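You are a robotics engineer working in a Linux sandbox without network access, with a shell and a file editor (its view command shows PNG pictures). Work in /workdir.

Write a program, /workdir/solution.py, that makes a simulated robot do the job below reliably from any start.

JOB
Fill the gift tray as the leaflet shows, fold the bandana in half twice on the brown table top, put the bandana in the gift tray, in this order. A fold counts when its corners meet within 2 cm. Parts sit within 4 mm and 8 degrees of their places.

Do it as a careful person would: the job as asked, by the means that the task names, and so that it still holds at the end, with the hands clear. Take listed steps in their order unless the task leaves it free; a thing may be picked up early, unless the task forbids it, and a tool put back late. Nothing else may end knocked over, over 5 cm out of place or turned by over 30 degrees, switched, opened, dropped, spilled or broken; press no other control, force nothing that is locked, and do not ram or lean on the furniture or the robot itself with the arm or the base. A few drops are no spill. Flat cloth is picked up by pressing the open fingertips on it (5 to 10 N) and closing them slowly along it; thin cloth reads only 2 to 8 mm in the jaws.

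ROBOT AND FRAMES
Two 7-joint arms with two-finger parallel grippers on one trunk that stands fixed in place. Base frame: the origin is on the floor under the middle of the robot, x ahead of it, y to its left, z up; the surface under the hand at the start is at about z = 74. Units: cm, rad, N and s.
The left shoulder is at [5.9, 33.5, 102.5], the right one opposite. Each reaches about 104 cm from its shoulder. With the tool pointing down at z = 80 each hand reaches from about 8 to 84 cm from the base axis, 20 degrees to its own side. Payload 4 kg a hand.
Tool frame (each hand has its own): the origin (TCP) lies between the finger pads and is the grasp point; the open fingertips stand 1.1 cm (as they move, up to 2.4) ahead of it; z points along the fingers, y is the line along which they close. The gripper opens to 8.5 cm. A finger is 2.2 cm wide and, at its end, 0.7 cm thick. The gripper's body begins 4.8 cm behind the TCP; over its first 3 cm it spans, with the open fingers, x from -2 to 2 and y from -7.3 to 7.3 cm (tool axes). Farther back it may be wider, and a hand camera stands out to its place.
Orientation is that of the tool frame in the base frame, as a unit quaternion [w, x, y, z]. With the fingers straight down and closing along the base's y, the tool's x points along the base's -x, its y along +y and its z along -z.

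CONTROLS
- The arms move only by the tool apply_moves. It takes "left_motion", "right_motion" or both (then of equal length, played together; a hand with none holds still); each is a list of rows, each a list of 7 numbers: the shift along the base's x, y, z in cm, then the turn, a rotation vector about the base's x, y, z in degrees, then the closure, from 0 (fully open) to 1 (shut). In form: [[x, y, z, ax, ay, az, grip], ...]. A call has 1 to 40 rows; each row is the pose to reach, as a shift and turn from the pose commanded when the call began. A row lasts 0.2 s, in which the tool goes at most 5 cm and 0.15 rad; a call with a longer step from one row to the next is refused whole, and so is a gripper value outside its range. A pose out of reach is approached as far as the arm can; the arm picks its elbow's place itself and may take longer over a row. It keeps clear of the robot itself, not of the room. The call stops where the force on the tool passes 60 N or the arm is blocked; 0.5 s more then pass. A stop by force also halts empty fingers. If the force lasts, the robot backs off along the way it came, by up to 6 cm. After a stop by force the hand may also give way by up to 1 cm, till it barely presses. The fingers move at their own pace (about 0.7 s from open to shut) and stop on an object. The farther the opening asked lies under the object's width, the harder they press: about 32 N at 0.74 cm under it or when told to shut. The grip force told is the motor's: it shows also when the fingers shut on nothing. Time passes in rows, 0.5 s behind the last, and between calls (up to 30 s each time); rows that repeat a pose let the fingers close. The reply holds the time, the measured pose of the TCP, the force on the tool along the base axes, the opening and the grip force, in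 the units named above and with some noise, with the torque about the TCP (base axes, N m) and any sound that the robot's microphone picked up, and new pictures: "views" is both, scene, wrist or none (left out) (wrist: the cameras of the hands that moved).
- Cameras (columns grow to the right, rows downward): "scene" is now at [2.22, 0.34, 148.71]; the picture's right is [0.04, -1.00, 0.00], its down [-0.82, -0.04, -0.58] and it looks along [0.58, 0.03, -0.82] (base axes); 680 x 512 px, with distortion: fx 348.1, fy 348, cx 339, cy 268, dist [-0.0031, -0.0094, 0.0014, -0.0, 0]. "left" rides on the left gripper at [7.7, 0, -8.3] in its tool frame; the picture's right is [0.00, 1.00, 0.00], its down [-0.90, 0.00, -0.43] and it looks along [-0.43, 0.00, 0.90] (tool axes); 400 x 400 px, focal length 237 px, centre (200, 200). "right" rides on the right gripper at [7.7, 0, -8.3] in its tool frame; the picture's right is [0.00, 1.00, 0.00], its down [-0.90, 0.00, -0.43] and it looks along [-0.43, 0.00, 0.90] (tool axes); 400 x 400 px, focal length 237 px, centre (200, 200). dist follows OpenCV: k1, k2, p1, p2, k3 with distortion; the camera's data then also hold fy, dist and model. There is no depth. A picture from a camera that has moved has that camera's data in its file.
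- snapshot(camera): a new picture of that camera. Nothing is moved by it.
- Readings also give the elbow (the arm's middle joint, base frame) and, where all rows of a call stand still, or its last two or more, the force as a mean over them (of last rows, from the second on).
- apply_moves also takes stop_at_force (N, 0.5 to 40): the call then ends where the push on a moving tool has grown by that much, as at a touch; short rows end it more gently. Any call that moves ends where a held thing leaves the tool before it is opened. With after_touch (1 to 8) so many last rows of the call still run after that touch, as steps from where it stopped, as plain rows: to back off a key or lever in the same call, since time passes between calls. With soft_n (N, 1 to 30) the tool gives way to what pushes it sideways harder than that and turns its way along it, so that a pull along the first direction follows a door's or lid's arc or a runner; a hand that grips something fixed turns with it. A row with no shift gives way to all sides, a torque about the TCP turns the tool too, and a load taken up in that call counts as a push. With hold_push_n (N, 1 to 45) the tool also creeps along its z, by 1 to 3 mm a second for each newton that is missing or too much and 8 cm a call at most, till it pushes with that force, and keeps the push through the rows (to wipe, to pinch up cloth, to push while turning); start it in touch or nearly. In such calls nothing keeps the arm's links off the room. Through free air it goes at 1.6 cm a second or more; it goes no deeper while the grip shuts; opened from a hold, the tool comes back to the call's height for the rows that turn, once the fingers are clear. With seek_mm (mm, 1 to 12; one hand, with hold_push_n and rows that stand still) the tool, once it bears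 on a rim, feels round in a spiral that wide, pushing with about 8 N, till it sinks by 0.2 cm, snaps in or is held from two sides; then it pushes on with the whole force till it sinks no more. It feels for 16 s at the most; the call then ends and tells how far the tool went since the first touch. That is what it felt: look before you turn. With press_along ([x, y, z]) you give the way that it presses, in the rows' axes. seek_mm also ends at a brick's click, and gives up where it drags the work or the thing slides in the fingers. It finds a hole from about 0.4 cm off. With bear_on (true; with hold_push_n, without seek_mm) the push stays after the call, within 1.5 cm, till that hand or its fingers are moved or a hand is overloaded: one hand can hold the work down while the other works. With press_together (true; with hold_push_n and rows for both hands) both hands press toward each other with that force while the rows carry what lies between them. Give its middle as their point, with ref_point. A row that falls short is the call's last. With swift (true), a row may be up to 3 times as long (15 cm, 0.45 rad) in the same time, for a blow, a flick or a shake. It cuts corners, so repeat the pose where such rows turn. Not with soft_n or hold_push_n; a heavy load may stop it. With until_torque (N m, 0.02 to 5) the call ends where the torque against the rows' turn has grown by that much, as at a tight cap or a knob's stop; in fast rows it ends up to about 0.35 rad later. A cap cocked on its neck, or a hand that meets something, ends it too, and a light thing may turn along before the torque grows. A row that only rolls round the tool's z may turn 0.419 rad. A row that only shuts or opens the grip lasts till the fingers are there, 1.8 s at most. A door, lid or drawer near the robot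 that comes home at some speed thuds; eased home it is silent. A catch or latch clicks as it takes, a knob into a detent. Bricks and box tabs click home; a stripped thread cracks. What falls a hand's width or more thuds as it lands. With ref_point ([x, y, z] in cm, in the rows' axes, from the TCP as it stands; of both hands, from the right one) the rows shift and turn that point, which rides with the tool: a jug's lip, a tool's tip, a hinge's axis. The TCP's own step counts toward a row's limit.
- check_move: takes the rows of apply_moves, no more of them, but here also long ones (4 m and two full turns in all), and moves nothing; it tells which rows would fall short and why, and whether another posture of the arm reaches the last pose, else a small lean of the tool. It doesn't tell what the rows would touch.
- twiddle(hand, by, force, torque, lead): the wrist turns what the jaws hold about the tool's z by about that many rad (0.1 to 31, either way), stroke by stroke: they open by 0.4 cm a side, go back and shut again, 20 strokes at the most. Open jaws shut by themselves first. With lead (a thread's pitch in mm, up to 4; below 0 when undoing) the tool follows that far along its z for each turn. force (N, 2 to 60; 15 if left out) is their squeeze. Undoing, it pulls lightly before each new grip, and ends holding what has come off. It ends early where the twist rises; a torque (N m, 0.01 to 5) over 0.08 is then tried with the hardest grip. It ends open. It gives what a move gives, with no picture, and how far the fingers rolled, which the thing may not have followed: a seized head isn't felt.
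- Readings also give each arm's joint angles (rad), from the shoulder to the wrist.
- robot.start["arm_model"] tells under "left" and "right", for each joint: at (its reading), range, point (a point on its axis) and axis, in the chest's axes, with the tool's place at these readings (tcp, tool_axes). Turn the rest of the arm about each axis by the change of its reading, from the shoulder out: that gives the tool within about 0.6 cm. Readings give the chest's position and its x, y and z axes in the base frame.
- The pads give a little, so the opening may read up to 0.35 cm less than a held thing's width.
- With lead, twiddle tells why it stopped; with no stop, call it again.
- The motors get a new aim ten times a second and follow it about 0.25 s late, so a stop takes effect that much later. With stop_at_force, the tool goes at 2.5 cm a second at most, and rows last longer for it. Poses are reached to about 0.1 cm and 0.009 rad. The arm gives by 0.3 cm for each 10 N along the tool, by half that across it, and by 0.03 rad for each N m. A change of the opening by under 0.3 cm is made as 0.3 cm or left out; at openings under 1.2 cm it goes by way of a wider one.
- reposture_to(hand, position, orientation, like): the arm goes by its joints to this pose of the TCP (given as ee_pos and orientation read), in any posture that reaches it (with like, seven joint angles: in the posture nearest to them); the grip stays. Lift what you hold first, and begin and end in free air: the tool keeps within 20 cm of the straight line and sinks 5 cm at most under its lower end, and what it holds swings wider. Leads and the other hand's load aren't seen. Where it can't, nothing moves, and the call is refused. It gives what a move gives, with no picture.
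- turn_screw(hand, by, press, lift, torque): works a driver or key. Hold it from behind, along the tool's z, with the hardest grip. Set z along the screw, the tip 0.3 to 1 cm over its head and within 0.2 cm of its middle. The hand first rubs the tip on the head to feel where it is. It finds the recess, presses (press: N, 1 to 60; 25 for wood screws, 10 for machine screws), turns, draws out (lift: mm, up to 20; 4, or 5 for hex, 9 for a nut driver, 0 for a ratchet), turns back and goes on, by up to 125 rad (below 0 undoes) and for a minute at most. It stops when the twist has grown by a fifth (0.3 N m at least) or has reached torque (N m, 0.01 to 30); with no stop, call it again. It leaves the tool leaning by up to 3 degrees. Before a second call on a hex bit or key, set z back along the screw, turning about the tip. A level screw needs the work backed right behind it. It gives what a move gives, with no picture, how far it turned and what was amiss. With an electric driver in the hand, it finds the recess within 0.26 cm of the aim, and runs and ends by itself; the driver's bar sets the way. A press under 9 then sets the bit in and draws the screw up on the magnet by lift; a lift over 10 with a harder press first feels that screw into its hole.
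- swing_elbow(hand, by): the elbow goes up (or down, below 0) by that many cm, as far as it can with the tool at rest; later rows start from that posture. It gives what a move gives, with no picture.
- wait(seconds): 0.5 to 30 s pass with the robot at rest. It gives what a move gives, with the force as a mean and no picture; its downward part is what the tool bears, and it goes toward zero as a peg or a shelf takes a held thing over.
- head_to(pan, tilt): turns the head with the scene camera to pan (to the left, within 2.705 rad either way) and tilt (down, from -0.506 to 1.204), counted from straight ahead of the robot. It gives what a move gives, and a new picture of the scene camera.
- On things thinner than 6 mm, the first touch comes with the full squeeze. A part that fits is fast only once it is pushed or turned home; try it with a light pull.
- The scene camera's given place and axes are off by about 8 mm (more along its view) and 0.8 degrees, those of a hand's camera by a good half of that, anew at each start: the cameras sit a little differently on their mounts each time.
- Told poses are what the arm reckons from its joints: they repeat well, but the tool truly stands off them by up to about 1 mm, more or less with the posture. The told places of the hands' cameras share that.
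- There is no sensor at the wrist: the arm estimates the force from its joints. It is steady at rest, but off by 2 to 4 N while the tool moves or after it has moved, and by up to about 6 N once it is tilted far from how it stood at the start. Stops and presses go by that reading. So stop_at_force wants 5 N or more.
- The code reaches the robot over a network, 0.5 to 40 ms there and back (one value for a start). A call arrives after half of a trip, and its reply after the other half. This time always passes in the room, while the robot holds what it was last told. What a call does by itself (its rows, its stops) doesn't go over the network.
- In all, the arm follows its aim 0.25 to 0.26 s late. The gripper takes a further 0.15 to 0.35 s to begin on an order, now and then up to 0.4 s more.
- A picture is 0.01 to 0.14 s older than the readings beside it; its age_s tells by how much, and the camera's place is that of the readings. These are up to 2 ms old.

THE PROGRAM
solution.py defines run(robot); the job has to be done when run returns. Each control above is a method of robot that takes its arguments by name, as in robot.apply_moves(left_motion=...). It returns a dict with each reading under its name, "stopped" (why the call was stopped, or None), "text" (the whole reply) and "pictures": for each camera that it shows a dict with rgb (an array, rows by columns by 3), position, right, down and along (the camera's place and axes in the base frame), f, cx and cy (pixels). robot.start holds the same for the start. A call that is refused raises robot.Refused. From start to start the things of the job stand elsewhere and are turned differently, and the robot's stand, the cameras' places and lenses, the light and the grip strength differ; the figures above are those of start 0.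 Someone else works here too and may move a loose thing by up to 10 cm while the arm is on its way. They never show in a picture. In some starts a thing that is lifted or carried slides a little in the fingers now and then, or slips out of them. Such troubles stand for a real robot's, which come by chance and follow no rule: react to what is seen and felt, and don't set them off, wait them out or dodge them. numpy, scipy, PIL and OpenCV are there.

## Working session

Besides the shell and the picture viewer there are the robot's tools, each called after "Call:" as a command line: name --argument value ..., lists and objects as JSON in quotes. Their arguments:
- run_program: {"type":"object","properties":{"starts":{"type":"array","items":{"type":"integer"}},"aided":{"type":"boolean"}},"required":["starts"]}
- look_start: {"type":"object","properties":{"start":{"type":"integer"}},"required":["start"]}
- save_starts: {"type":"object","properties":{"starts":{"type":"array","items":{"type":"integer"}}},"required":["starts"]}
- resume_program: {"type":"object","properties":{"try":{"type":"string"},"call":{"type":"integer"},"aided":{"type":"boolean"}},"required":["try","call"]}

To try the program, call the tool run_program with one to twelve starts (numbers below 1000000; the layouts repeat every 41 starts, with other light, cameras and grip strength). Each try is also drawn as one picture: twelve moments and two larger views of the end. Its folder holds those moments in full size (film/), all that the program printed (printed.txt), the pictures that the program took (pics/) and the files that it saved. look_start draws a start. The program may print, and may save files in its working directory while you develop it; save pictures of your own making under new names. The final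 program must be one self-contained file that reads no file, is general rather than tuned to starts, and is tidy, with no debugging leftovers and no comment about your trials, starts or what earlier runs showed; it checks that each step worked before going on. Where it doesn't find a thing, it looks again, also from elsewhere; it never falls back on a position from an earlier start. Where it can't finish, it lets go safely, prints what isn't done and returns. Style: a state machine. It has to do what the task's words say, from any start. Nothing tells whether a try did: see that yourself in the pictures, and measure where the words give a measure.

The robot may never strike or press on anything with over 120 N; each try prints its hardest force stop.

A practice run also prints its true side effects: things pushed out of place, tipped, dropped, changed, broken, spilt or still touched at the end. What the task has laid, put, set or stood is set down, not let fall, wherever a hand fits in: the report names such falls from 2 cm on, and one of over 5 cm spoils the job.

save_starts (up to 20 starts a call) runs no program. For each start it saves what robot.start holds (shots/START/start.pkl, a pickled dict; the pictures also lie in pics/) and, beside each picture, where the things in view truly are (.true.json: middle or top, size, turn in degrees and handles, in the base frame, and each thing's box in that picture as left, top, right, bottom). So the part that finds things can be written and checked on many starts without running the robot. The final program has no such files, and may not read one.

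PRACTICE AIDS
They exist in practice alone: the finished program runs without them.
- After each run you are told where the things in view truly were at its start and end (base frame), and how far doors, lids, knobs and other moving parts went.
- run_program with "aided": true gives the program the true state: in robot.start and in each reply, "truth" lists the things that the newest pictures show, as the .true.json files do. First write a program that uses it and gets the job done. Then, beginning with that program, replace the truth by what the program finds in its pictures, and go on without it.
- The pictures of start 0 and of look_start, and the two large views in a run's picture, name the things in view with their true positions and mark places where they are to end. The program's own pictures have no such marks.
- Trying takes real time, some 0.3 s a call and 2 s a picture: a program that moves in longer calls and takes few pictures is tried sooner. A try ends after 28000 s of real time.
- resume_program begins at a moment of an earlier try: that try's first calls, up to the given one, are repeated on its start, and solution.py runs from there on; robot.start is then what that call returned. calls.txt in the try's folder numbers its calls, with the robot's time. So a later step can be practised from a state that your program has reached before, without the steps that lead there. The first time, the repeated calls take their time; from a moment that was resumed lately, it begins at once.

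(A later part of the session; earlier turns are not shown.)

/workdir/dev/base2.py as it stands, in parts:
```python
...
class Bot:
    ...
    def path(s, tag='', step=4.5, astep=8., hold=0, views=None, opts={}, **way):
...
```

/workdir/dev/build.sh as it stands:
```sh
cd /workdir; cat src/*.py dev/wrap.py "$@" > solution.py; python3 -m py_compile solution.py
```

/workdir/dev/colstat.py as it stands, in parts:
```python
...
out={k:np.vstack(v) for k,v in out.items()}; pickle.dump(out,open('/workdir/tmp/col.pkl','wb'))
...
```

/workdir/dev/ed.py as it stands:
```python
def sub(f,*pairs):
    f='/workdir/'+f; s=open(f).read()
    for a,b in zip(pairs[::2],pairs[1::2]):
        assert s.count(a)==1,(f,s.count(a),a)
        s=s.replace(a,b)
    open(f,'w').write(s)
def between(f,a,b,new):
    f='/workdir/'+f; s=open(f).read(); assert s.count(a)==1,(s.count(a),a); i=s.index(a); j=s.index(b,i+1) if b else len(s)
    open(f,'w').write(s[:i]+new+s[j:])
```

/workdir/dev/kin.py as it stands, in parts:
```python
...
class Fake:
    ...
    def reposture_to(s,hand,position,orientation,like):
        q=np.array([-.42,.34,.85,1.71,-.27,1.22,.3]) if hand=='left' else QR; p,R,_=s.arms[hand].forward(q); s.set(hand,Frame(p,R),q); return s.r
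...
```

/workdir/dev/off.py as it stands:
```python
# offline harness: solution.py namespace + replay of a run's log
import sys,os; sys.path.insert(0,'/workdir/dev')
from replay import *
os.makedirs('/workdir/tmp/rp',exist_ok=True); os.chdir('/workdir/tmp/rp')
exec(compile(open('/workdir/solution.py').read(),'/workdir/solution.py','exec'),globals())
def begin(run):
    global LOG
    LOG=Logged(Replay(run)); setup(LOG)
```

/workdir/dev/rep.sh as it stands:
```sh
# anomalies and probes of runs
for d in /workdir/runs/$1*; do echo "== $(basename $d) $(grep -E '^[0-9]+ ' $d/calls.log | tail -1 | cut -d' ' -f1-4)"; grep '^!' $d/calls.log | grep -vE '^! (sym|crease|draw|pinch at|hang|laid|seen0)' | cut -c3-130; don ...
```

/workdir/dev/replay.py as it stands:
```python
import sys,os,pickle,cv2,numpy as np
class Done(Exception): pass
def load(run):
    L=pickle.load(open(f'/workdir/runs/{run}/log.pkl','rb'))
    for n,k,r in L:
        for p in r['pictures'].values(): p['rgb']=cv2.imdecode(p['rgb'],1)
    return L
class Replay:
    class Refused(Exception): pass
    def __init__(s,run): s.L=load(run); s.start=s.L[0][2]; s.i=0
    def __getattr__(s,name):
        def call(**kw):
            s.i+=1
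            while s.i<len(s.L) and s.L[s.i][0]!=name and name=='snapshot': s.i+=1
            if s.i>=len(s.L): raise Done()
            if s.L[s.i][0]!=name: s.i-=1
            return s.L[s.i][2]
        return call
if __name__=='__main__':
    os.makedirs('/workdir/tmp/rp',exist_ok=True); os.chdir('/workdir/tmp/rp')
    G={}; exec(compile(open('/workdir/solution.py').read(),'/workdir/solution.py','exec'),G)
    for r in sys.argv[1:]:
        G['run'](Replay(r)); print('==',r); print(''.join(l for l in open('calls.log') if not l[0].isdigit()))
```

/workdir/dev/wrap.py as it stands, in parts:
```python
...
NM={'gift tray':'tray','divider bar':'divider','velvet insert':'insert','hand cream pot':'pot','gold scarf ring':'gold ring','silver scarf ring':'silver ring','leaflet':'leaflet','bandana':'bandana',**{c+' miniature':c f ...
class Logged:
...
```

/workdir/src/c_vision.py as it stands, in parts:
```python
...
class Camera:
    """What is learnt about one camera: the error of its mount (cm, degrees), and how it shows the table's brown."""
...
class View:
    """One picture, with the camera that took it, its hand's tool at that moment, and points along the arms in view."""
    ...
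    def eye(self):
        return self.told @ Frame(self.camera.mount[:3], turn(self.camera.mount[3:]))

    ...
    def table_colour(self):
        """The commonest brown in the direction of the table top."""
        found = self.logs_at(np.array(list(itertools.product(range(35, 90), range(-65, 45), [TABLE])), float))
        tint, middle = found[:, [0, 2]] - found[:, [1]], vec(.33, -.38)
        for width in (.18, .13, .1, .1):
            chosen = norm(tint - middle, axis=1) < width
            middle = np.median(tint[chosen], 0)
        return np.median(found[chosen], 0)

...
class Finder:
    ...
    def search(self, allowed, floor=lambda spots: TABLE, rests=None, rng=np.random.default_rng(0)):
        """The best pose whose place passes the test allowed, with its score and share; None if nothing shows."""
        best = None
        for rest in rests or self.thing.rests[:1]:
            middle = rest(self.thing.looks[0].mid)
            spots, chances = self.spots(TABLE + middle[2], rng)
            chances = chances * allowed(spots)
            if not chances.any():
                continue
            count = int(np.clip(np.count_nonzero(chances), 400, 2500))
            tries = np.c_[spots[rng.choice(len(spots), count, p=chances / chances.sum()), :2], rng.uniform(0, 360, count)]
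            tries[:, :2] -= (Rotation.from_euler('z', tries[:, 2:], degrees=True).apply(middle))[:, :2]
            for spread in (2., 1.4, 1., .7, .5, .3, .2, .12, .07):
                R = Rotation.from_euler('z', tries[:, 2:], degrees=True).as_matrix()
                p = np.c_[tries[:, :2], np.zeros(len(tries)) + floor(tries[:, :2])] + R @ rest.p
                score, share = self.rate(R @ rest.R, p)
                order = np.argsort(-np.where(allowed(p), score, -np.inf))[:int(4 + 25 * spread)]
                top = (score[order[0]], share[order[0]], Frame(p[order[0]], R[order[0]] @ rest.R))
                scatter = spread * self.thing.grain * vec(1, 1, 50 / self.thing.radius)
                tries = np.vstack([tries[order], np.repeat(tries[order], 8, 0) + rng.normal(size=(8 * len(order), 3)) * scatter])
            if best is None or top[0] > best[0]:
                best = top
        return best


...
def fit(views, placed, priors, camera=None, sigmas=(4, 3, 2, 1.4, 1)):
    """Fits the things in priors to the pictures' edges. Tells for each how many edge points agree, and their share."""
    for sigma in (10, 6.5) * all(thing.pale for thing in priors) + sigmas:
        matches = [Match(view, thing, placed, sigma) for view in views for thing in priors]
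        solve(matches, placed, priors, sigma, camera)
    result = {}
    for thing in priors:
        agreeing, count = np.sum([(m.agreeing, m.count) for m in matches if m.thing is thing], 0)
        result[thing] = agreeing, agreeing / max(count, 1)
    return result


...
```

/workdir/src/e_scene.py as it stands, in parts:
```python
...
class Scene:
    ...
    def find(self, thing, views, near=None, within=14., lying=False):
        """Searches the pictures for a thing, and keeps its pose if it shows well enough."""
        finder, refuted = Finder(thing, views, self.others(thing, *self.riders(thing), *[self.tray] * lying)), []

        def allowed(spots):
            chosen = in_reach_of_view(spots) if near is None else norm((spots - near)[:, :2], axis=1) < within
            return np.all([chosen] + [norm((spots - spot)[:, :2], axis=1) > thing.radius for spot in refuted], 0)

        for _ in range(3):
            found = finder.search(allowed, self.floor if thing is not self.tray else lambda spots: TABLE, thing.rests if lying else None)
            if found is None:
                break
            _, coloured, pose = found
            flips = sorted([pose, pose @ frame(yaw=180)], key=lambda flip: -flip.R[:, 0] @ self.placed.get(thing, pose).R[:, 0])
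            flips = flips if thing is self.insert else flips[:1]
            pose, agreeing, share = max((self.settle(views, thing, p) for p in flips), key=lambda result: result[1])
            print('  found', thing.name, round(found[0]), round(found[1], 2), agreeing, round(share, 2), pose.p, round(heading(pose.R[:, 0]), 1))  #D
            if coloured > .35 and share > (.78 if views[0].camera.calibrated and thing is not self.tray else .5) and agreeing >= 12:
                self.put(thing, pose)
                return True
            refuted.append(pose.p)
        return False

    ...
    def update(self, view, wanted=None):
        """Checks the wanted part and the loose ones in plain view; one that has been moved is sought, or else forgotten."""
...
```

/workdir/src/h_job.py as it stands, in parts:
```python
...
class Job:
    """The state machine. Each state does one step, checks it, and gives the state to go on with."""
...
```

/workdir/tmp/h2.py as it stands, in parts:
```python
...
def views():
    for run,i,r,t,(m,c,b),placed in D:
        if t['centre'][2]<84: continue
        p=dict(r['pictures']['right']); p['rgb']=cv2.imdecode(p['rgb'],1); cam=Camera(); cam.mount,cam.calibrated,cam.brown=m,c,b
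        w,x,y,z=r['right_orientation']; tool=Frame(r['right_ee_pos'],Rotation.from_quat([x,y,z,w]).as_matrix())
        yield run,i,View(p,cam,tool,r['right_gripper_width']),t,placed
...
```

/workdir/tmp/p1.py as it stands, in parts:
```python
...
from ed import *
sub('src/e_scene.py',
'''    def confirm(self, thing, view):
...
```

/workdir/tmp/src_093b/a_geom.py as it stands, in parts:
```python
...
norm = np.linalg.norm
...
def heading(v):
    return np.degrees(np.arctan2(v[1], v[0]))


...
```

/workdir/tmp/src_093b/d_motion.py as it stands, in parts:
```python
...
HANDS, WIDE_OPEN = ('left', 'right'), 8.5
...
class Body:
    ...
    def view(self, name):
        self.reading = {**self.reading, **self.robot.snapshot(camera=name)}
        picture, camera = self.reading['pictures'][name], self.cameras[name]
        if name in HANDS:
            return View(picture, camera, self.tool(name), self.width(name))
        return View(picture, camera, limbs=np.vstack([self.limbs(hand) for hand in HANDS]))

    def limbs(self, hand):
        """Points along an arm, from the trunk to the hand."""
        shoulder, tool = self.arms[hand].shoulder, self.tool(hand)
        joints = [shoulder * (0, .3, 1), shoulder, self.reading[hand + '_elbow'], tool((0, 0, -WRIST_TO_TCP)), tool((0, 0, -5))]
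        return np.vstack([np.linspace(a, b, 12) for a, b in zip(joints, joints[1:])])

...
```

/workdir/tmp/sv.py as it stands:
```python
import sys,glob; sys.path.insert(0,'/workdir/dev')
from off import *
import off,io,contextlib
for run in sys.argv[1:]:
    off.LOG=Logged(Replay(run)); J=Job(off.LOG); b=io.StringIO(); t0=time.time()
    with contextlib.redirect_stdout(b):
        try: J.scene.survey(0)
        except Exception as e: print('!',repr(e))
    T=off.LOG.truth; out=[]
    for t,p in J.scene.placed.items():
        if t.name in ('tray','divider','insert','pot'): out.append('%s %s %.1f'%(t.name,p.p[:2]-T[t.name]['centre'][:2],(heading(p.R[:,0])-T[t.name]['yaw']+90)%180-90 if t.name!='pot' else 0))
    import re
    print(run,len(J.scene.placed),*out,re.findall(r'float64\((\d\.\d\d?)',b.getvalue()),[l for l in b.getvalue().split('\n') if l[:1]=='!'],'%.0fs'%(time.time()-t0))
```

```bash
cd /workdir && head -12 runs/093_start48/calls.log | cut -c1-120; cat > tmp/ov.py <<'E'
import sys,glob; sys.path.insert(0,'/workdir/dev')
from off import *
import off,io,contextlib
seen=set()
for d in sorted(glob.glob('/workdir/runs/*/log.pkl'))[::-1]:
    run=d.split('/')[-2]
    if os.path.getsize(d)<3e6 or run[:3]<'012': continue
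    L=pickle.load(open(d,'rb'))
    if not any(n=='head_to' for n,k,r in L[:5]) or run[4:] in seen: continue
    seen.add(run[4:]); off.LOG=Logged(Replay(run)); J=Job(off.LOG); b=io.StringIO(); J.scene.park=lambda *h:[off.LOG.reposture_to(hand=x) for x in ()]
    i=[i for i,(n,k,r) in enumerate(L) if k.get('camera')=='scene'][0]; last={}
    for _,_,r in off.LOG.r.L[:i+1]: last.update(r)
    J.body.reading=last
    if 'truth' not in last: continue
    T={NM.get(t['name']):t for t in last['truth'] if 'centre' in t}; v=View(last['pictures']['scene'],Camera(),limbs=np.vstack([J.body.limbs(h) for h in HANDS])); out=[]
    with contextlib.redirect_stdout(b):
        for n in ('insert','divider','tray'): J.scene.find(J.scene.things[n],[v])
    for t,p in J.scene.placed.items(): out.append('%s %s %.0f'%(t.name,np.round(p.p[:2]-T[t.name]['centre'][:2],1),(heading(p.R[:,0])-T[t.name]['yaw']+90)%180-90))
    print(run,*out,[l[13:32] for l in b.getvalue().split('\n') if 'tray' in l])
E
python3 tmp/ov.py 2>/dev/null
```

```text
STATE survey None 0
1 repos t7.5 r6 hand=left posi[-0.42  0.34  0.86  1.71 -0.27  1.22  0.31] 
2 repos t14.3 r12 hand=right p[-0.42  0.33  0.86  1.72 -0.27  1.22  0.3 ] 
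3 head_ t15.3 r16 pan=-0.1 tilt=0.95 
4 snaps t0.0 r18 camera=scene 
  found insert 2144 0.97 373 0.97 [ 65.94 -13.59  74.  ] -85.9
  found divider 1113 0.97 111 0.93 [73.65 -9.38 74.  ] 96.2
  found tray 7364 0.99 148 0.85 [ 72.01 -42.48  74.  ] 93.3
  leaflet 0.75724435 (array([ 90.5, -31. ,  74. ]), np.float64(-90.0))
5 apply t20.8 r24  r[12] [ 67.41 -41.93 100.57] F[0.8, -2.3, 1.6] w8.53 g0.1 q[0.5 1.3 0. ] 
6 snaps t0.0 r26 camera=right 
7 apply t23.3 r29  r[10] [ 62.86 -16.57 102.02] F[1.4, -4.2, 0.4] w8.53 g0.1 q[ 0.7  1.6 -1.5] 
110_start47 insert [ 0.7 -0.8] 0 divider [ 0.5 -0.6] 1 tray [ 0.2 -1.8] 0 ['10071 1.0 124 0.71 ']
110_start103 insert [-0.8 -0.7] -0 divider [-0.7 -0.7] -0 tray [-1.1 -0.4] -0 ['11034 0.99 126 0.72']
093_start66 insert [-0.9 -0.4] -0 divider [-1.  -0.5] 0 tray [-1.  -0.5] 1 ['7348 0.99 164 0.94 ']
093_start62 insert [-1.   1.2] -1 divider [-0.5  1. ] -0 tray [-1.7  1.7] -1 ['8283 0.96 106 0.61 ']
093_start57 insert [2.2 0.1] -0 divider [2.6 0.4] -1 tray [ 2.2 -0.6] -0 ['6140 1.0 127 0.73 [']
093_start55 insert [1.4 0.6] -0 divider [1.8 0.8] 1 tray [1.9 0.3] -0 ['9030 1.0 143 0.82 [']
093_start50 insert [1.7 0.8] 1 divider [1.7 0.9] 1 tray [2.1 0.3] 0 ['9272 1.0 136 0.78 [']
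093_start48 insert [0.2 0.8] 1 divider [0.2 0.8] 1 tray [30.  19.4] 83 ['5303 0.8 45 0.29 [ ', '3797 0.95 104 0.59 ']
092_start4 insert [1.2 0. ] 0 divider [ 1.3 -0. ] -0 tray [ 1.6 -0.5] 0 ['7632 1.0 136 0.78 [']
092_start21 insert [1.7 0.7] 1 divider [1.1 1.1] 1 tray [ 2.2 -0.5] 0 ['6337 0.99 110 0.63 ']
092_start2 insert [-0.6 -0.1] -1 divider [-0.7 -0.4] -0 tray [-0.9  0.4] -0 ['10621 0.99 126 0.72']
092_start14 insert [ 2.3 -0.3] -0 divider [ 2.7 -0.3] 0 tray [ 2.6 -0.5] -1 ['7895 1.0 142 0.82 [']
085_start6 insert [-0.1 -2.2] 0 divider [-0.1 -2. ] 0 tray [-0.3 -2.1] -1 ['10897 1.0 147 0.84 ']
017_start3 insert [-1.3  2. ] -0 divider [-1.   1.8] -0 ['7836 0.94 75 0.43 [', '2287 0.89 78 0.44 [', '1480 0.88 74 0.43 [']
017_start25 insert [ 1.2 -1.9] -0 divider [ 1.7 -2.2] 0 tray [ 1.3 -3. ] 1 ['7776 1.0 118 0.68 [']
017_start17 insert [-0.8 -0.3] 0 divider [-0.9 -0.3] 1 tray [-0.5 -0.6] 0 ['8403 0.99 138 0.79 ']
016_start8 insert [ 0.6 -0.5] -0 divider [ 0.6 -0.5] 0 tray [ 0.7 -0.8] 0 ['7719 1.0 160 0.92 [']
```

```bash
cd /workdir && python3 - <<'E'
import sys; sys.path.insert(0,'/workdir/dev')
from ed import *
sub('src/c_vision.py','''    for sigma in (10, 6.5) * all(thing.pale for thing in priors) + sigmas:
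''','''    catch = min(view.f[0] / norm(view.eye.p - placed[thing].p) * thing.pale for view in views for thing in priors)
    for sigma in [wide for wide in (10, 6.5) if wide < catch] + list(sigmas):
''','''rng.normal(size=(8 * len(order), 3)) * scatter])
''','''rng.normal(size=(8 * len(order), 3)) * scatter])
                tries[len(order)::4, 2] += 90 * (spread > .9)
''')
E
sh dev/build.sh; python3 tmp/ov.py 2>/dev/null | cut -d' ' -f1,10-; python3 tmp/ov.py 2>/dev/null | grep -c "tray \["
```

```text
110_start47 -0.6] 1 tray [ 0.2 -1.8] 0 ['10148 1.0 123 0.71 ']
110_start103 tray [-1.1 -0.4] -0 ['11033 0.99 125 0.72']
093_start66 0 tray [-1.  -0.5] 1 ['7348 0.99 162 0.93 ']
093_start62  1. ] -0 tray [-1.7  1.7] -1 ['8426 0.97 104 0.6 [']
093_start57 tray [ 2.2 -0.6] -0 ['6139 1.0 126 0.72 [']
093_start55 tray [1.9 0.3] -0 ['9049 1.0 144 0.83 [']
093_start50 tray [2.1 0.3] 0 ['9271 1.0 135 0.77 [']
093_start48 tray [0.5 0.6] 0 ['7274 0.97 139 0.8 [']
092_start4 1.3 -0. ] -0 tray [ 1.6 -0.5] 0 ['7599 1.0 136 0.78 [']
092_start21 tray [ 2.2 -0.5] 0 ['6368 0.99 109 0.63 ']
092_start2 tray [-0.9  0.4] -0 ['10612 0.99 122 0.69']
092_start14 -0.3] 0 tray [ 2.6 -0.5] -1 ['7891 1.0 141 0.81 [']
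085_start6 0 tray [-0.3 -2.1] -1 ['10888 1.0 149 0.86 ']
017_start3   1.8] -0 ['7814 0.94 86 0.49 [', '2966 0.88 61 0.42 [', '1795 0.88 24 0.14 [']
017_start25 -2.2] 0 tray [ 1.4 -3. ] 1 ['7906 1.0 117 0.67 [']
017_start17 tray [-0.5 -0.6] 0 ['8434 0.99 139 0.8 [']
016_start8 -0.5] 0 tray [ 0.7 -0.8] 0 ['7721 1.0 160 0.92 [']
16
```

```bash
cd /workdir && python3 - <<'E'
import sys; sys.path.insert(0,'/workdir/dev')
from ed import *
sub('src/e_scene.py','''            if coloured > .35 and share > (.78 if views[0].camera.calibrated and thing is not self.tray else .5) and agreeing >= 12:
''','''            needed = (.65 if thing is self.tray else .78) if views[0].camera.calibrated else .42 + .15 * len(refuted)
            if coloured > .35 and share > needed and agreeing >= 12:
''')
E
sh dev/build.sh; sed 's/except Exception as e: print(.!.,repr(e))/except Exception as e: traceback.print_exc()/' tmp/sv.py > tmp/sv2.py; python3 -W error::RuntimeWarning tmp/sv2.py 110_start103 093_start48 2>&1 | cut -c1-200 | tail -22
```

```text
    camera.brown = self.table_colour()
                   ~~~~~~~~~~~~~~~~~^^
  File "/workdir/solution.py", line 300, in table_colour
    middle = np.median(tint[chosen], 0)
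    return _ureduce(a, func=_median, keepdims=keepdims, axis=axis, out=out,
                    overwrite_input=overwrite_input)
    r = func(a, **kwargs)
    rout = mean(part[indexer], axis=axis, out=out)
    return _methods._mean(a, axis=axis, dtype=dtype,
           ~~~~~~~~~~~~~~^^^^^^^^^^^^^^^^^^^^^^^^^^^
                          out=out, **kwargs)
                          ^^^^^^^^^^^^^^^^^^
    warnings.warn("Mean of empty slice.", RuntimeWarning, stacklevel=2)
    ~~~~~~~~~~~~~^^^^^^^^^^^^^^^^^^^^^^^^^^^^^^^^^^^^^^^^^^^^^^^^^^^^^^
RuntimeWarning: Mean of empty slice.
110_start103 4 insert [-0.85 -0.72] -0.1 divider [-0.69 -0.72] -0.2 tray [-1.12 -0.4 ] -0.1 [] [] 1s
093_start48 11 insert [-0.22  0.04] 0.6 divider [-0.22  0.09] 0.4 tray [-0.06 -0.03] 0.0 pot [-0.25  0.05] 0.0 ['0.98', '0.85', '0.91'] [] 12s
```

```bash
cd /workdir && python3 - <<'E'
import sys; sys.path.insert(0,'/workdir/dev')
from ed import *
sub('src/c_vision.py','''            chosen = norm(tint - middle, axis=1) < width
''','''            apart = norm(tint - middle, axis=1)
            chosen = apart <= max(width, np.quantile(apart, .05))
''')
E
sh dev/build.sh; python3 -W error::RuntimeWarning tmp/sv2.py 110_start103 110_start47 2>&1 | cut -c1-200 | tail -2; grep -h "sym" runs/110*/calls.log | tr '\n' ' '
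```

```text
110_start103 11 insert [-0.1   0.02] -0.2 divider [-0.07  0.12] 0.0 tray [-0.18  0.04] -0.0 pot [-0.19  0.04] 0.0 ['0.95', '0.86', '0.90'] [] 8s
110_start47 10 insert [0.11 0.02] -0.0 divider [0.13 0.01] 0.5 tray [0.11 0.04] 0.3 pot [0.11 0.08] 0.0 ['0.95', '0.90', '0.89'] [] 9s
! sym 1.8 0.28 0.88 ! sym -1.6 1.44 0.99 ! sym -0.4 -0.32 0.93 ! sym -0.4 -0.12 1.00 ! sym 1.6 -0.36 0.94 ! sym -1.6 1.44 0.99 ! sym -0.5 0.48 0.97 ! sym 0.0 -0.08 0.99 
```

Call:
run_program --starts '[41,74,99,111]' --aided true

```text
start 41: the program ran to its end; ended at 528 s after 279 calls; force stops 0; side effects: none; picture: runs/111_start41/film.png
truly, at the start (base frame, cm): gift tray middle [55.1, -31.2, 75.5], turned 78.0 degrees; divider bar middle [66.0, -1.5, 75.8], turned -90.0 degrees; velvet insert middle [52.6, -9.8, 77.3], turned -174.0 degrees; yellow miniature middle [70.9, -9.4, 76.5], turned -170.0 degrees; green miniature middle [49.9, -1.0, 76.5], turned 21.0 degrees; blue miniature middle [43.3, -1.8, 76.5], turned 80.0 degrees; pink miniature middle [62.0, 2.0, 76.5], turned 62.0 degrees; hand cream pot middle [51.4, 8.2, 75.6], turned 172.0 degrees; gold scarf ring middle [35.7, -11.8, 74.7], turned -62.0 degrees; silver scarf ring middle [42.2, 9.1, 74.7], turned 12.0 degrees; bandana middle [56.4, 33.0, 74.2], its own corners [[38.9, 47.7, 74.2], [41.2, 16.0, 74.1], [73.7, 17.4, 74.3], [71.8, 50.4, 74.1]], 94% lying open; brown table top top [70.5, 2.0, 74.0], turned -90.0 degrees; gift tray top [58.9, -32.0, 74.4], turned 78.0 degrees
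truly, at the end (base frame, cm): gift tray middle [54.1, -32.3, 75.5], turned 78.0 degrees; divider bar middle [47.5, -30.9, 76.2], turned -102.0 degrees; velvet insert middle [43.4, -30.0, 77.7], turned 78.0 degrees; yellow miniature middle [41.6, -37.9, 79.1], turned -103.0 degrees; green miniature middle [42.3, -34.9, 79.1], turned 78.0 degrees; blue miniature middle [42.9, -32.0, 79.1], turned 77.0 degrees; pink miniature middle [43.6, -28.9, 79.1], turned 78.0 degrees; hand cream pot middle [44.4, -25.4, 78.2], turned 166.0 degrees; gold scarf ring middle [45.1, -21.8, 78.9], turned -3.0 degrees; silver scarf ring middle [45.2, -21.8, 80.4], turned 14.0 degrees; bandana middle [58.2, -33.3, 74.8], its own corners [[67.7, -27.3, 74.8], [67.7, -27.5, 74.7], [67.9, -27.5, 74.5], [67.9, -27.4, 75.0]], 25% lying open; brown table top top [70.5, 2.0, 74.0], turned -90.0 degrees; gift tray top [57.8, -33.1, 74.4], turned 78.0 degrees
ok
! END divider -0.00 -0.18 -0.00 insert 0.03 0.08 -0.00 yellow 0.10 0.12 -0.00 | cloth 0.5 at -0.1 -0.3 top 76.7 real 952

start 74: the program ran to its end; ended at 489 s after 266 calls; force stops 0; side effects: none; picture: runs/111_start74/film.png
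truly, at the start (base frame, cm): gift tray middle [65.5, -53.4, 75.5], turned 138.0 degrees; divider bar middle [69.1, -18.9, 75.8], turned -93.0 degrees; velvet insert middle [60.2, -22.5, 77.3], turned -72.0 degrees; yellow miniature middle [79.8, -15.2, 76.5], turned 34.0 degrees; green miniature middle [45.0, -18.5, 76.5], turned -170.0 degrees; blue miniature middle [50.2, -22.3, 76.5], turned 74.0 degrees; pink miniature middle [50.3, -4.9, 76.5], turned -163.0 degrees; hand cream pot middle [60.1, -2.4, 75.6], turned 165.0 degrees; gold scarf ring middle [43.8, -11.1, 74.7], turned 106.0 degrees; silver scarf ring middle [50.3, -15.7, 74.7], turned -138.0 degrees; bandana middle [56.9, 22.4, 74.2], its own corners [[39.1, 36.7, 74.2], [42.0, 5.1, 74.1], [74.5, 7.2, 74.3], [72.0, 40.1, 74.1]], 93% lying open; brown table top top [75.5, -8.0, 74.0], turned -90.0 degrees; gift tray top [68.1, -50.6, 74.4], turned 138.0 degrees
truly, at the end (base frame, cm): gift tray middle [65.5, -53.9, 75.5], turned 138.0 degrees; divider bar middle [60.9, -58.9, 76.2], turned 138.0 degrees; velvet insert middle [57.9, -61.9, 77.7], turned 138.0 degrees; yellow miniature middle [64.0, -67.4, 79.1], turned -43.0 degrees; green miniature middle [61.7, -65.3, 79.1], turned 137.0 degrees; blue miniature middle [59.5, -63.2, 79.1], turned -43.0 degrees; pink miniature middle [57.2, -61.1, 79.1], turned 137.0 degrees; hand cream pot middle [54.4, -58.7, 78.2], turned 161.0 degrees; gold scarf ring middle [51.7, -56.2, 78.9], turned 105.0 degrees; silver scarf ring middle [51.7, -56.3, 80.4], turned -147.0 degrees; bandana middle [68.2, -51.2, 74.8], its own corners [[68.0, -40.0, 74.8], [67.5, -40.0, 74.7], [67.6, -39.8, 74.5], [67.9, -40.0, 75.0]], 25% lying open; brown table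 top top [75.5, -8.0, 74.0], turned -90.0 degrees; gift tray top [68.1, -51.1, 74.4], turned 138.0 degrees
ok
! END divider 0.07 -0.14 -0.00 insert 0.29 0.17 -0.00 | cloth 0.6 at -0.2 0.1 top 76.5 real 927

start 99: the program ran to its end; ended at 819 s after 416 calls; force stops 0; side effects: none; picture: runs/111_start99/film.png
truly, at the start (base frame, cm): gift tray middle [71.4, -57.4, 75.5], turned -89.0 degrees; divider bar middle [76.0, -24.7, 75.8], turned -90.0 degrees; velvet insert middle [69.7, -24.6, 77.3], turned -84.0 degrees; yellow miniature middle [85.3, -30.4, 76.5], turned -98.0 degrees; green miniature middle [58.8, -25.0, 76.5], turned 34.0 degrees; blue miniature middle [60.2, -35.0, 76.5], turned 168.0 degrees; pink miniature middle [56.1, -32.0, 76.5], turned -107.0 degrees; hand cream pot middle [71.4, -38.6, 75.6], turned -8.0 degrees; gold scarf ring middle [55.6, -11.0, 74.7], turned -148.0 degrees; silver scarf ring middle [78.3, -10.1, 74.7], turned 68.0 degrees; bandana middle [62.7, 13.2, 74.2], its own corners [[44.3, 26.8, 74.2], [48.5, -4.7, 74.1], [80.9, -1.3, 74.3], [77.1, 31.5, 74.1]], 94% lying open; brown table top top [80.5, -18.0, 74.0], turned -90.0 degrees; gift tray top [67.6, -57.4, 74.4], turned -89.0 degrees
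truly, at the end (base frame, cm): gift tray middle [71.4, -57.3, 75.5], turned -89.0 degrees; divider bar middle [78.2, -57.3, 76.2], turned -89.0 degrees; velvet insert middle [82.3, -57.2, 77.7], turned -89.0 degrees; yellow miniature middle [82.1, -48.9, 79.1], turned -89.0 degrees; green miniature middle [82.2, -52.0, 79.1], turned -89.0 degrees; blue miniature middle [82.2, -55.1, 79.1], turned 91.0 degrees; pink miniature middle [82.3, -58.2, 79.1], turned -89.0 degrees; hand cream pot middle [82.3, -61.9, 78.2], turned -10.0 degrees; gold scarf ring middle [82.3, -65.5, 78.9], turned -167.0 degrees; silver scarf ring middle [82.4, -65.4, 80.4], turned 82.0 degrees; bandana middle [68.0, -57.1, 74.8], its own corners [[75.8, -48.9, 74.8], [75.8, -49.0, 74.7], [75.9, -49.0, 74.5], [75.8, -49.1, 75.0]], 25% lying open; brown table top top [80.5, -18.0, 74.0], turned -90.0 degrees; gift tray top [67.6, -57.4, 74.4], turned -89.0 degrees
ok
! END divider 0.12 -0.13 -0.00 insert 0.09 0.04 -0.00 gold ring -0.09 -0.14 0.00 silver ring -0.19 -0.04 0.00 | cloth 0.5 at -0.3 0.5 top 76.5 real 1688

start 111: the program ran to its end; ended at 514 s after 292 calls; force stops 0; side effects: none; picture: runs/111_start111/film.png
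truly, at the start (base frame, cm): gift tray middle [70.0, -55.9, 75.5], turned -68.0 degrees; divider bar middle [79.0, -20.7, 75.8], turned 92.0 degrees; velvet insert middle [70.5, -27.6, 77.3], turned -83.0 degrees; yellow miniature middle [64.1, -10.6, 76.5], turned 28.0 degrees; green miniature middle [61.9, -33.3, 76.5], turned -38.0 degrees; blue miniature middle [63.0, -3.8, 76.5], turned 171.0 degrees; pink miniature middle [73.9, -11.7, 76.5], turned 152.0 degrees; hand cream pot middle [84.0, -13.9, 75.6], turned -80.0 degrees; gold scarf ring middle [57.2, -13.3, 74.7], turned -30.0 degrees; silver scarf ring middle [47.5, -26.1, 74.7], turned -57.0 degrees; bandana middle [63.8, 17.8, 74.2], its own corners [[44.3, 29.7, 74.2], [51.2, -1.2, 74.1], [83.2, 4.9, 74.3], [76.5, 37.3, 74.1]], 94% lying open; brown table top top [80.5, -13.0, 74.0], turned -90.0 degrees; gift tray top [66.5, -57.3, 74.4], turned -68.0 degrees
truly, at the end (base frame, cm): gift tray middle [70.3, -55.9, 75.5], turned -68.0 degrees; divider bar middle [76.6, -53.5, 76.2], turned 112.0 degrees; velvet insert middle [80.5, -51.8, 77.7], turned -68.0 degrees; yellow miniature middle [77.3, -44.3, 79.1], turned -68.0 degrees; green miniature middle [78.5, -47.2, 79.1], turned -68.0 degrees; blue miniature middle [79.7, -50.0, 79.1], turned 112.0 degrees; pink miniature middle [80.8, -52.9, 79.1], turned 112.0 degrees; hand cream pot middle [82.3, -56.3, 78.2], turned -74.0 degrees; gold scarf ring middle [83.6, -59.6, 78.9], turned -46.0 degrees; silver scarf ring middle [83.6, -59.5, 80.4], turned -62.0 degrees; bandana middle [67.3, -57.2, 74.8], its own corners [[71.5, -46.8, 74.7], [71.8, -46.9, 74.7], [71.9, -46.8, 74.5], [71.7, -46.8, 75.0]], 26% lying open; brown table top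 top [80.5, -13.0, 74.0], turned -90.0 degrees; gift tray top [66.8, -57.4, 74.4], turned -68.0 degrees
ok
! END divider 0.13 -0.19 -0.00 insert 0.02 0.13 -0.00 yellow 0.05 -0.16 -0.00 green 0.09 -0.13 -0.00 | cloth 0.5 at 0.1 0.6 top 76.5 real 1001
```

```bash
cd /workdir; sh dev/rep.sh 111 | grep -v "^seen2.*top 7[67]\.[5-9]"
```

```text
== 111_start111 292 repos t513.7 r1001
slid [ 70.24 -56.02] -68 [ 55.24 -56.02] -68 [0.22 0.13]
seat_part pot the right hand was stopped: stopped in row 4 (right hand): the held thing left the tool; t
seen1 pairs 0.4(0.3 -0.1 0.3) 0.5(0.5 0.0 0.1) top 75.3
seen2 0.8 al 0.3 -0.0 -0.4 0.2 sd 0.1 0.0 -0.1 -0.1 top 75.9
slid [ 55.99 -56.1 ] -68 [ 55.99 -56.1 ] -83 [0.11 0.01]
seen2 0.5 al 0.1 -0.1 0.0 0.0 sd 0.2 -0.1 -0.2 0.0 top 77.2
slid [ 56.13 -56.14] -82 [ 70.24 -56.02] -68 [-0.09  0.06]
END divider 0.13 -0.19 -0.00 insert 0.02 0.13 -0.00 yellow 0.05 -0.16 -0.00 green 0.09 -0.13 -0.00 | cloth 0.5 at 0.1 0.6 top 76
== 111_start41 279 repos t528.0 r953
rim divider 0 0.85
rim divider 1 0.99
seen1 pairs 0.4(0.3 -0.1 0.2) 0.4(0.4 0.0 0.2) top 75.1
seen2 0.9 al 0.3 0.0 -0.5 0.2 sd 0.1 0.1 -0.1 -0.2 top 76.1
seen2 0.5 al 0.1 -0.1 -0.1 0.0 sd 0.1 0.1 -0.1 -0.1 top 77.1
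END divider -0.00 -0.18 -0.00 insert 0.03 0.08 -0.00 yellow 0.10 0.12 -0.00 | cloth 0.5 at -0.1 -0.3 top 76.7 real 952
== 111_start74 266 repos t489.0 r927
undo [0.22, 0.22]
seen1 pairs 0.4(0.4 0.0 0.2) 0.5(0.4 -0.2 0.1) top 74.9
seen2 0.7 al 0.2 0.0 -0.4 0.1 sd 0.1 0.2 -0.1 -0.3 top 75.8
seen2 0.6 al -0.3 0.2 0.2 -0.1 sd -0.1 0.2 0.0 -0.1 top 77.2
END divider 0.07 -0.14 -0.00 insert 0.29 0.17 -0.00 | cloth 0.6 at -0.2 0.1 top 76.5 real 927
== 111_start99 416 repos t819.4 r1688
slid [ 71.41 -57.24] -89 [ 55.65 -54.46] -89 [0.16 0.  ]
set down yellow [ 55. -20.  74.] -0.01
undo [0.19, 0.24]
undo [0.24, 0.24]
undo [0.24, 0.24]
undo [0.24, 0.24]
seen1 pairs 0.4(0.3 -0.2 0.2) 0.4(0.4 0.0 0.2) top 75.0
undo [0.35, 0.32]
seen1 pairs 0.3(0.2 -0.2 0.2) 0.5(0.4 0.1 0.2) top 75.0
undo [0.35, 0.32]
seen1 pairs 0.4(0.3 0.0 0.2) 0.5(0.3 -0.3 0.2) top 75.0
undo [0.4, 0.32]
seen1 pairs 0.4(0.3 -0.2 0.2) 0.4(0.2 -0.3 0.2) top 75.1
undo [0.4, 0.32]
seen1 pairs 0.4(0.3 -0.2 0.2) 0.4(0.2 -0.3 0.2) top 75.2
seen2 0.7 al 0.3 0.1 -0.4 0.1 sd -0.0 0.2 -0.0 -0.1 top 76.0
seen2 0.5 al 0.1 0.0 -0.0 -0.1 sd 0.1 0.0 -0.1 0.0 top 77.2
slid [ 56.15 -54.9 ] -89 [ 71.41 -57.24] -89 [-0.25  0.24]
END divider 0.12 -0.13 -0.00 insert 0.09 0.04 -0.00 gold ring -0.09 -0.14 0.00 silver ring -0.19 -0.04 0.00 | cloth 0.5 at -0.3 
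```

```bash
cd /workdir && awk '/STATE take_part pot 0/,/STATE check_part pot/' runs/111_start111/calls.log | cut -c1-140 | grep -v "snaps\|confirm\|File\|~~\|\^\^" | head -48; grep -h "sym\|pinch at" runs/111_start99/calls.log runs/111_start74/calls.log| cut -c3- | tr '\n' ';'; cat tmp/t9.py
```

```text
STATE take_part pot 0
  plan pot 6.0 [0.5  0.   4.42] lean [19.73  3.29] [ 15.91 -12.36] yaw 189 142
126 apply t227.5 r327  r[14] [ 81.34 -14.37  85.03] F[-0.7, 1.4, 1.4] w4.8 g0.0 q[0.5 1.  0.1] 
128 apply t228.3 r328  r[1] [ 82.5  -14.17  82.44] F[-0.8, 1.7, 0.7] w4.83 g0.0 q[0.5 1.  0.1] 
129 apply t230.8 r331 stop_at_force=7 r[10] [ 83.62 -14.    78.16] F[-0.5, 1.1, 1.4] w4.83 g0.0 q[0.5 0.9 0.1] 
130 apply t232.2 r332  r[1] [ 83.63 -13.99  78.19] F[-0.5, 1.0, 1.4] w3.2 g18.0 q[0.5 0.9 0.1] 
  take [-0.12 -0.04 -0.28] width 3.2 18.0
131 apply t233.1 r333  r[2] [ 83.7  -13.94  79.72] F[1.3, 0.6, 0.7] w3.2 g17.2 q[0.5 1.  0.1] 
STATE seat_part pot 0
132 apply t234.5 r335  r[16] [ 82.97 -15.7   88.96] F[-0.6, -0.9, 1.4] w2.85 g0.0 q[0.5 1.1 0.1] stopped in row 4 (right hand): the held thi
seat_part: the right hand was stopped: stopped in row 4 (right hand): the held thing left the tool; the commanded pose is now the measured o
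! seat_part pot the right hand was stopped: stopped in row 4 (right hand): the held thing left the tool; t
Traceback (most recent call last):
<run_path>.Trouble: the right hand was stopped: stopped in row 4 (right hand): the held thing left the tool; the commanded pose is now the m
STATE recover pot 0
133 apply t235.6 r336  r[1] [ 82.97 -15.71  88.96] F[-0.6, -0.6, 1.9] w4.24 g0.1 q[0.5 1.1 0.1] 
134 apply t237.3 r338  r[6] [ 82.95 -15.74  95.94] F[-0.4, 3.6, -0.1] w4.24 g0.1 q[0.5 1.3 0. ] 
135 repos t238.1 r338 hand=lef[-0.44  0.33  0.84  1.71 -0.26  1.22  0.3 ] 
136 repos t242.0 r342 hand=rig[-0.42  0.33  0.86  1.72 -0.27  1.21  0.3 ] 
137 apply t244.5 r344  r[9] [ 55.97 -56.09  97.85] F[-2.5, 1.3, 1.2] w4.24 g0.0 q[ 0.7  1.4 -0.3] 
STATE find_parts pot 0
139 apply t248.3 r347  r[12] [ 77.23 -17.12  90.03] F[-1.0, 2.1, 0.6] w4.24 g0.1 q[ 0.6  1.  -0.9] 
  found pot 912 0.93 51 1.0 [ 75.59 -16.23  74.  ] 115.6
STATE fetch_tray pot 0
STATE next_part pot 0
STATE take_part pot 1
  plan pot 2.3 [0.25 0.   4.49] lean [ 9.97 -0.77] [ 8.   -6.24] yaw 176 142
141 apply t252.8 r354  r[10] [ 74.18 -16.09  85.4 ] F[-0.2, 0.9, 1.1] w4.83 g0.2 q[ 0.5  1.1 -0.1] 
143 apply t253.6 r355  r[1] [ 74.71 -16.2   82.58] F[-0.1, 0.2, 2.1] w4.83 g0.1 q[ 0.5  1.1 -0.1] 
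144 apply t256.1 r357 stop_at_force=7 r[10] [ 75.21 -16.19  78.34] F[-1.5, -0.3, 3.5] w4.83 g0.0 q[ 0.5  1.  -0.1] 
145 apply t257.5 r358  r[1] [ 75.22 -16.18  78.38] F[-1.4, -0.3, 3.4] w3.17 g17.6 q[ 0.5  1.  -0.1] 
  take [-0.11  0.03 -0.15] width 3.17 17.6
146 apply t258.4 r360  r[2] [ 75.19 -16.22  79.89] F[-0.9, 1.0, -1.6] w3.17 g17.8 q[ 0.5  1.1 -0.1] 
STATE seat_part pot 1
147 apply t261.9 r364  r[15] [ 67.56 -56.1   86.59] F[-0.7, -0.9, 2.3] w3.17 g17.9 q[ 0.6  1.1 -0. ] 
  held 36 0.92 [-0.03 -0.05 -0.02] [-0.09  0.28 -0.01]
  host 95 0.94 [ 0.01 -0.    0.01] [-0.02 -0.01 -0.06]
149 apply t263.1 r366  r[3] [ 67.54 -56.18  84.07] F[-0.2, 1.9, 2.2] w3.17 g18.2 q[0.6 1.  0. ] 
  held 35 0.92 [ 0.01 -0.02 -0.01] [-0.07  0.15 -0.01]
  host 95 0.9 [-0.02  0.03  0.01] [-0.03 -0.02 -0.03]
151 apply t264.5 r369 stop_at_force=6 r[4] [ 67.52 -56.12  83.02] F[-0.2, 1.4, 3.3] w3.17 g17.9 q[0.6 1.  0. ] 
152 apply t266.2 r371 stop_at_force=6 r[6] [ 67.55 -56.25  82.16] F[-0.2, 1.0, 0.2] w3.17 g17.8 q[0.6 1.  0. ] 
153 apply t268.1 r375 stop_at_force=6 r[7] [ 67.56 -56.22  80.96] F[-0.7, 1.5, 2.5] w3.17 g17.6 q[0.6 0.9 0. ] stopped in row 7 (right hand)
pinch at 16.2 16.4 -16.5 -16.4 in 1.2 1.5 1.3 1.2 tilt -0.01 w 0.19 0.24;sym -4.0 -1.44 0.00;sym -1.4 1.44 0.99;pinch at 16.5 16.4 -16.3 -16.6 in 2.6 2.7 2.5 2.7 tilt 0.24 w 0.24 0.24;sym -4.0 -1.44 0.00;sym -2.1 0.12 0.98;pinch at 16.6 16.7 -16.5 -16.5 in 1.5 1.6 1.3 1.4 tilt 0.24 w 0.24 0.24;sym -4.0 -1.44 0.00;sym -1.8 1.36 0.98;pinch at 16.6 16.2 -16.0 -16.6 in 2.8 2.5 2.2 2.6 tilt 0.00 w 0.24 0.24;sym -4.0 -1.44 0.00;sym -2.2 0.16 0.96;pinch at 16.6 16.7 -16.5 -16.5 in 1.5 1.4 1.4 1.4 tilt -0.08 w 0.24 0.24;pinch at -16.6 16.8 17.0 -16.6 in 2.9 2.9 3.1 3.1 tilt 0.01 w 0.35 0.32;sym -2.0 -1.44 0.00;sym -0.4 -0.16 0.67;pinch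 at -16.4 17.0 17.0 -16.2 in 2.5 2.8 2.7 2.7 tilt -0.00 w 0.35 0.32;sym -2.0 -1.44 0.00;sym -2.0 -0.24 0.94;pinch at -16.7 16.9 16.9 -16.4 in 3.2 3.0 3.0 3.4 tilt 0.00 w 0.4 0.32;sym -2.0 -1.44 0.00;sym -2.0 -0.28 0.43;pinch at -16.3 16.9 17.1 -16.0 in 3.2 3.0 3.1 3.3 tilt 0.15 w 0.4 0.32;sym -2.0 -1.44 0.00;sym -2.0 0.00 0.99;pinch at -16.5 16.6 16.8 -16.2 in 2.7 2.6 2.7 2.8 tilt -0.08 w 0.35 0.67;pinch at -11.9 -11.7 -11.2 -11.7 in -0.7 -0.6 -0.5 -0.6 tilt 0.00 w 0.61;pinch at 16.4 16.4 -16.5 -16.4 in 1.4 1.4 1.3 1.3 tilt 0.00 w 0.22 0.22;sym 1.3 0.20 0.88;sym -1.8 1.32 0.98;pinch at 16.1 16.3 -16.6 -16.4 in 2.6 2.5 2.6 2.6 tilt 0.01 w 0.25 0.25;sym 1.6 0.20 0.97;sym -2.2 0.00 0.97;pinch at -16.8 16.6 16.8 -16.8 in 2.7 2.7 2.9 3.0 tilt 0.18 w 0.36 0.36;sym -0.6 -1.44 0.92;sym -0.6 0.00 0.99;pinch at -12.2 -12.0 -11.6 -12.1 in -0.9 -0.8 -0.7 -0.8 tilt 0.10 w 0.65;import sys,re; sys.path.insert(0,'/workdir/dev')
from replay import *
ims=[]
for run in sys.argv[1:]:
    L=load(run); last=None
    for i,(n,k,r) in enumerate(L):
        if n=='apply_moves' and 'right_motion' in k and len(k['right_motion'])>=14 and k['right_motion'][0][6]<.45 and k['right_motion'][-1][6]==1 and r['right_ee_pos'][2]<79:
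            im=[x[2]['pictures']['right']['rgb'][:,:,::-1] for x in L[i+1:i+3] if x[1].get('camera')=='right'][0].copy()
            cv2.putText(im,f"{run} {r['right_gripper_width']}",(5,20),0,.6,(255,255,255),2); ims.append(cv2.resize(im,(330,330)))
while len(ims)%5: ims.append(0*ims[0])
cv2.imwrite('/workdir/tmp/m.png',np.vstack([np.hstack(ims[i:i+5]) for i in range(0,len(ims),5)]))
```

```bash
cd /workdir; ls; wc -l src/*.py solution.py; ls runs | tail -20
```

```text
__pycache__
dev
pics
runs
shots
solution.py
src
start0
tmp
   166 src/a_geom.py
    63 src/b_things.py
   331 src/c_vision.py
   198 src/d_motion.py
   284 src/e_scene.py
   459 src/f_parts.py
   444 src/g_cloth.py
   211 src/h_job.py
  2236 solution.py
  4392 total
096_start55
097_start55
098_start55
099_start55
100_start55
101_start55
102_start55
103_start55
104_start55
105_start55
106_start55
107_start55
108_start55
109_start55
110_start103
110_start47
111_start111
111_start41
111_start74
111_start99
```

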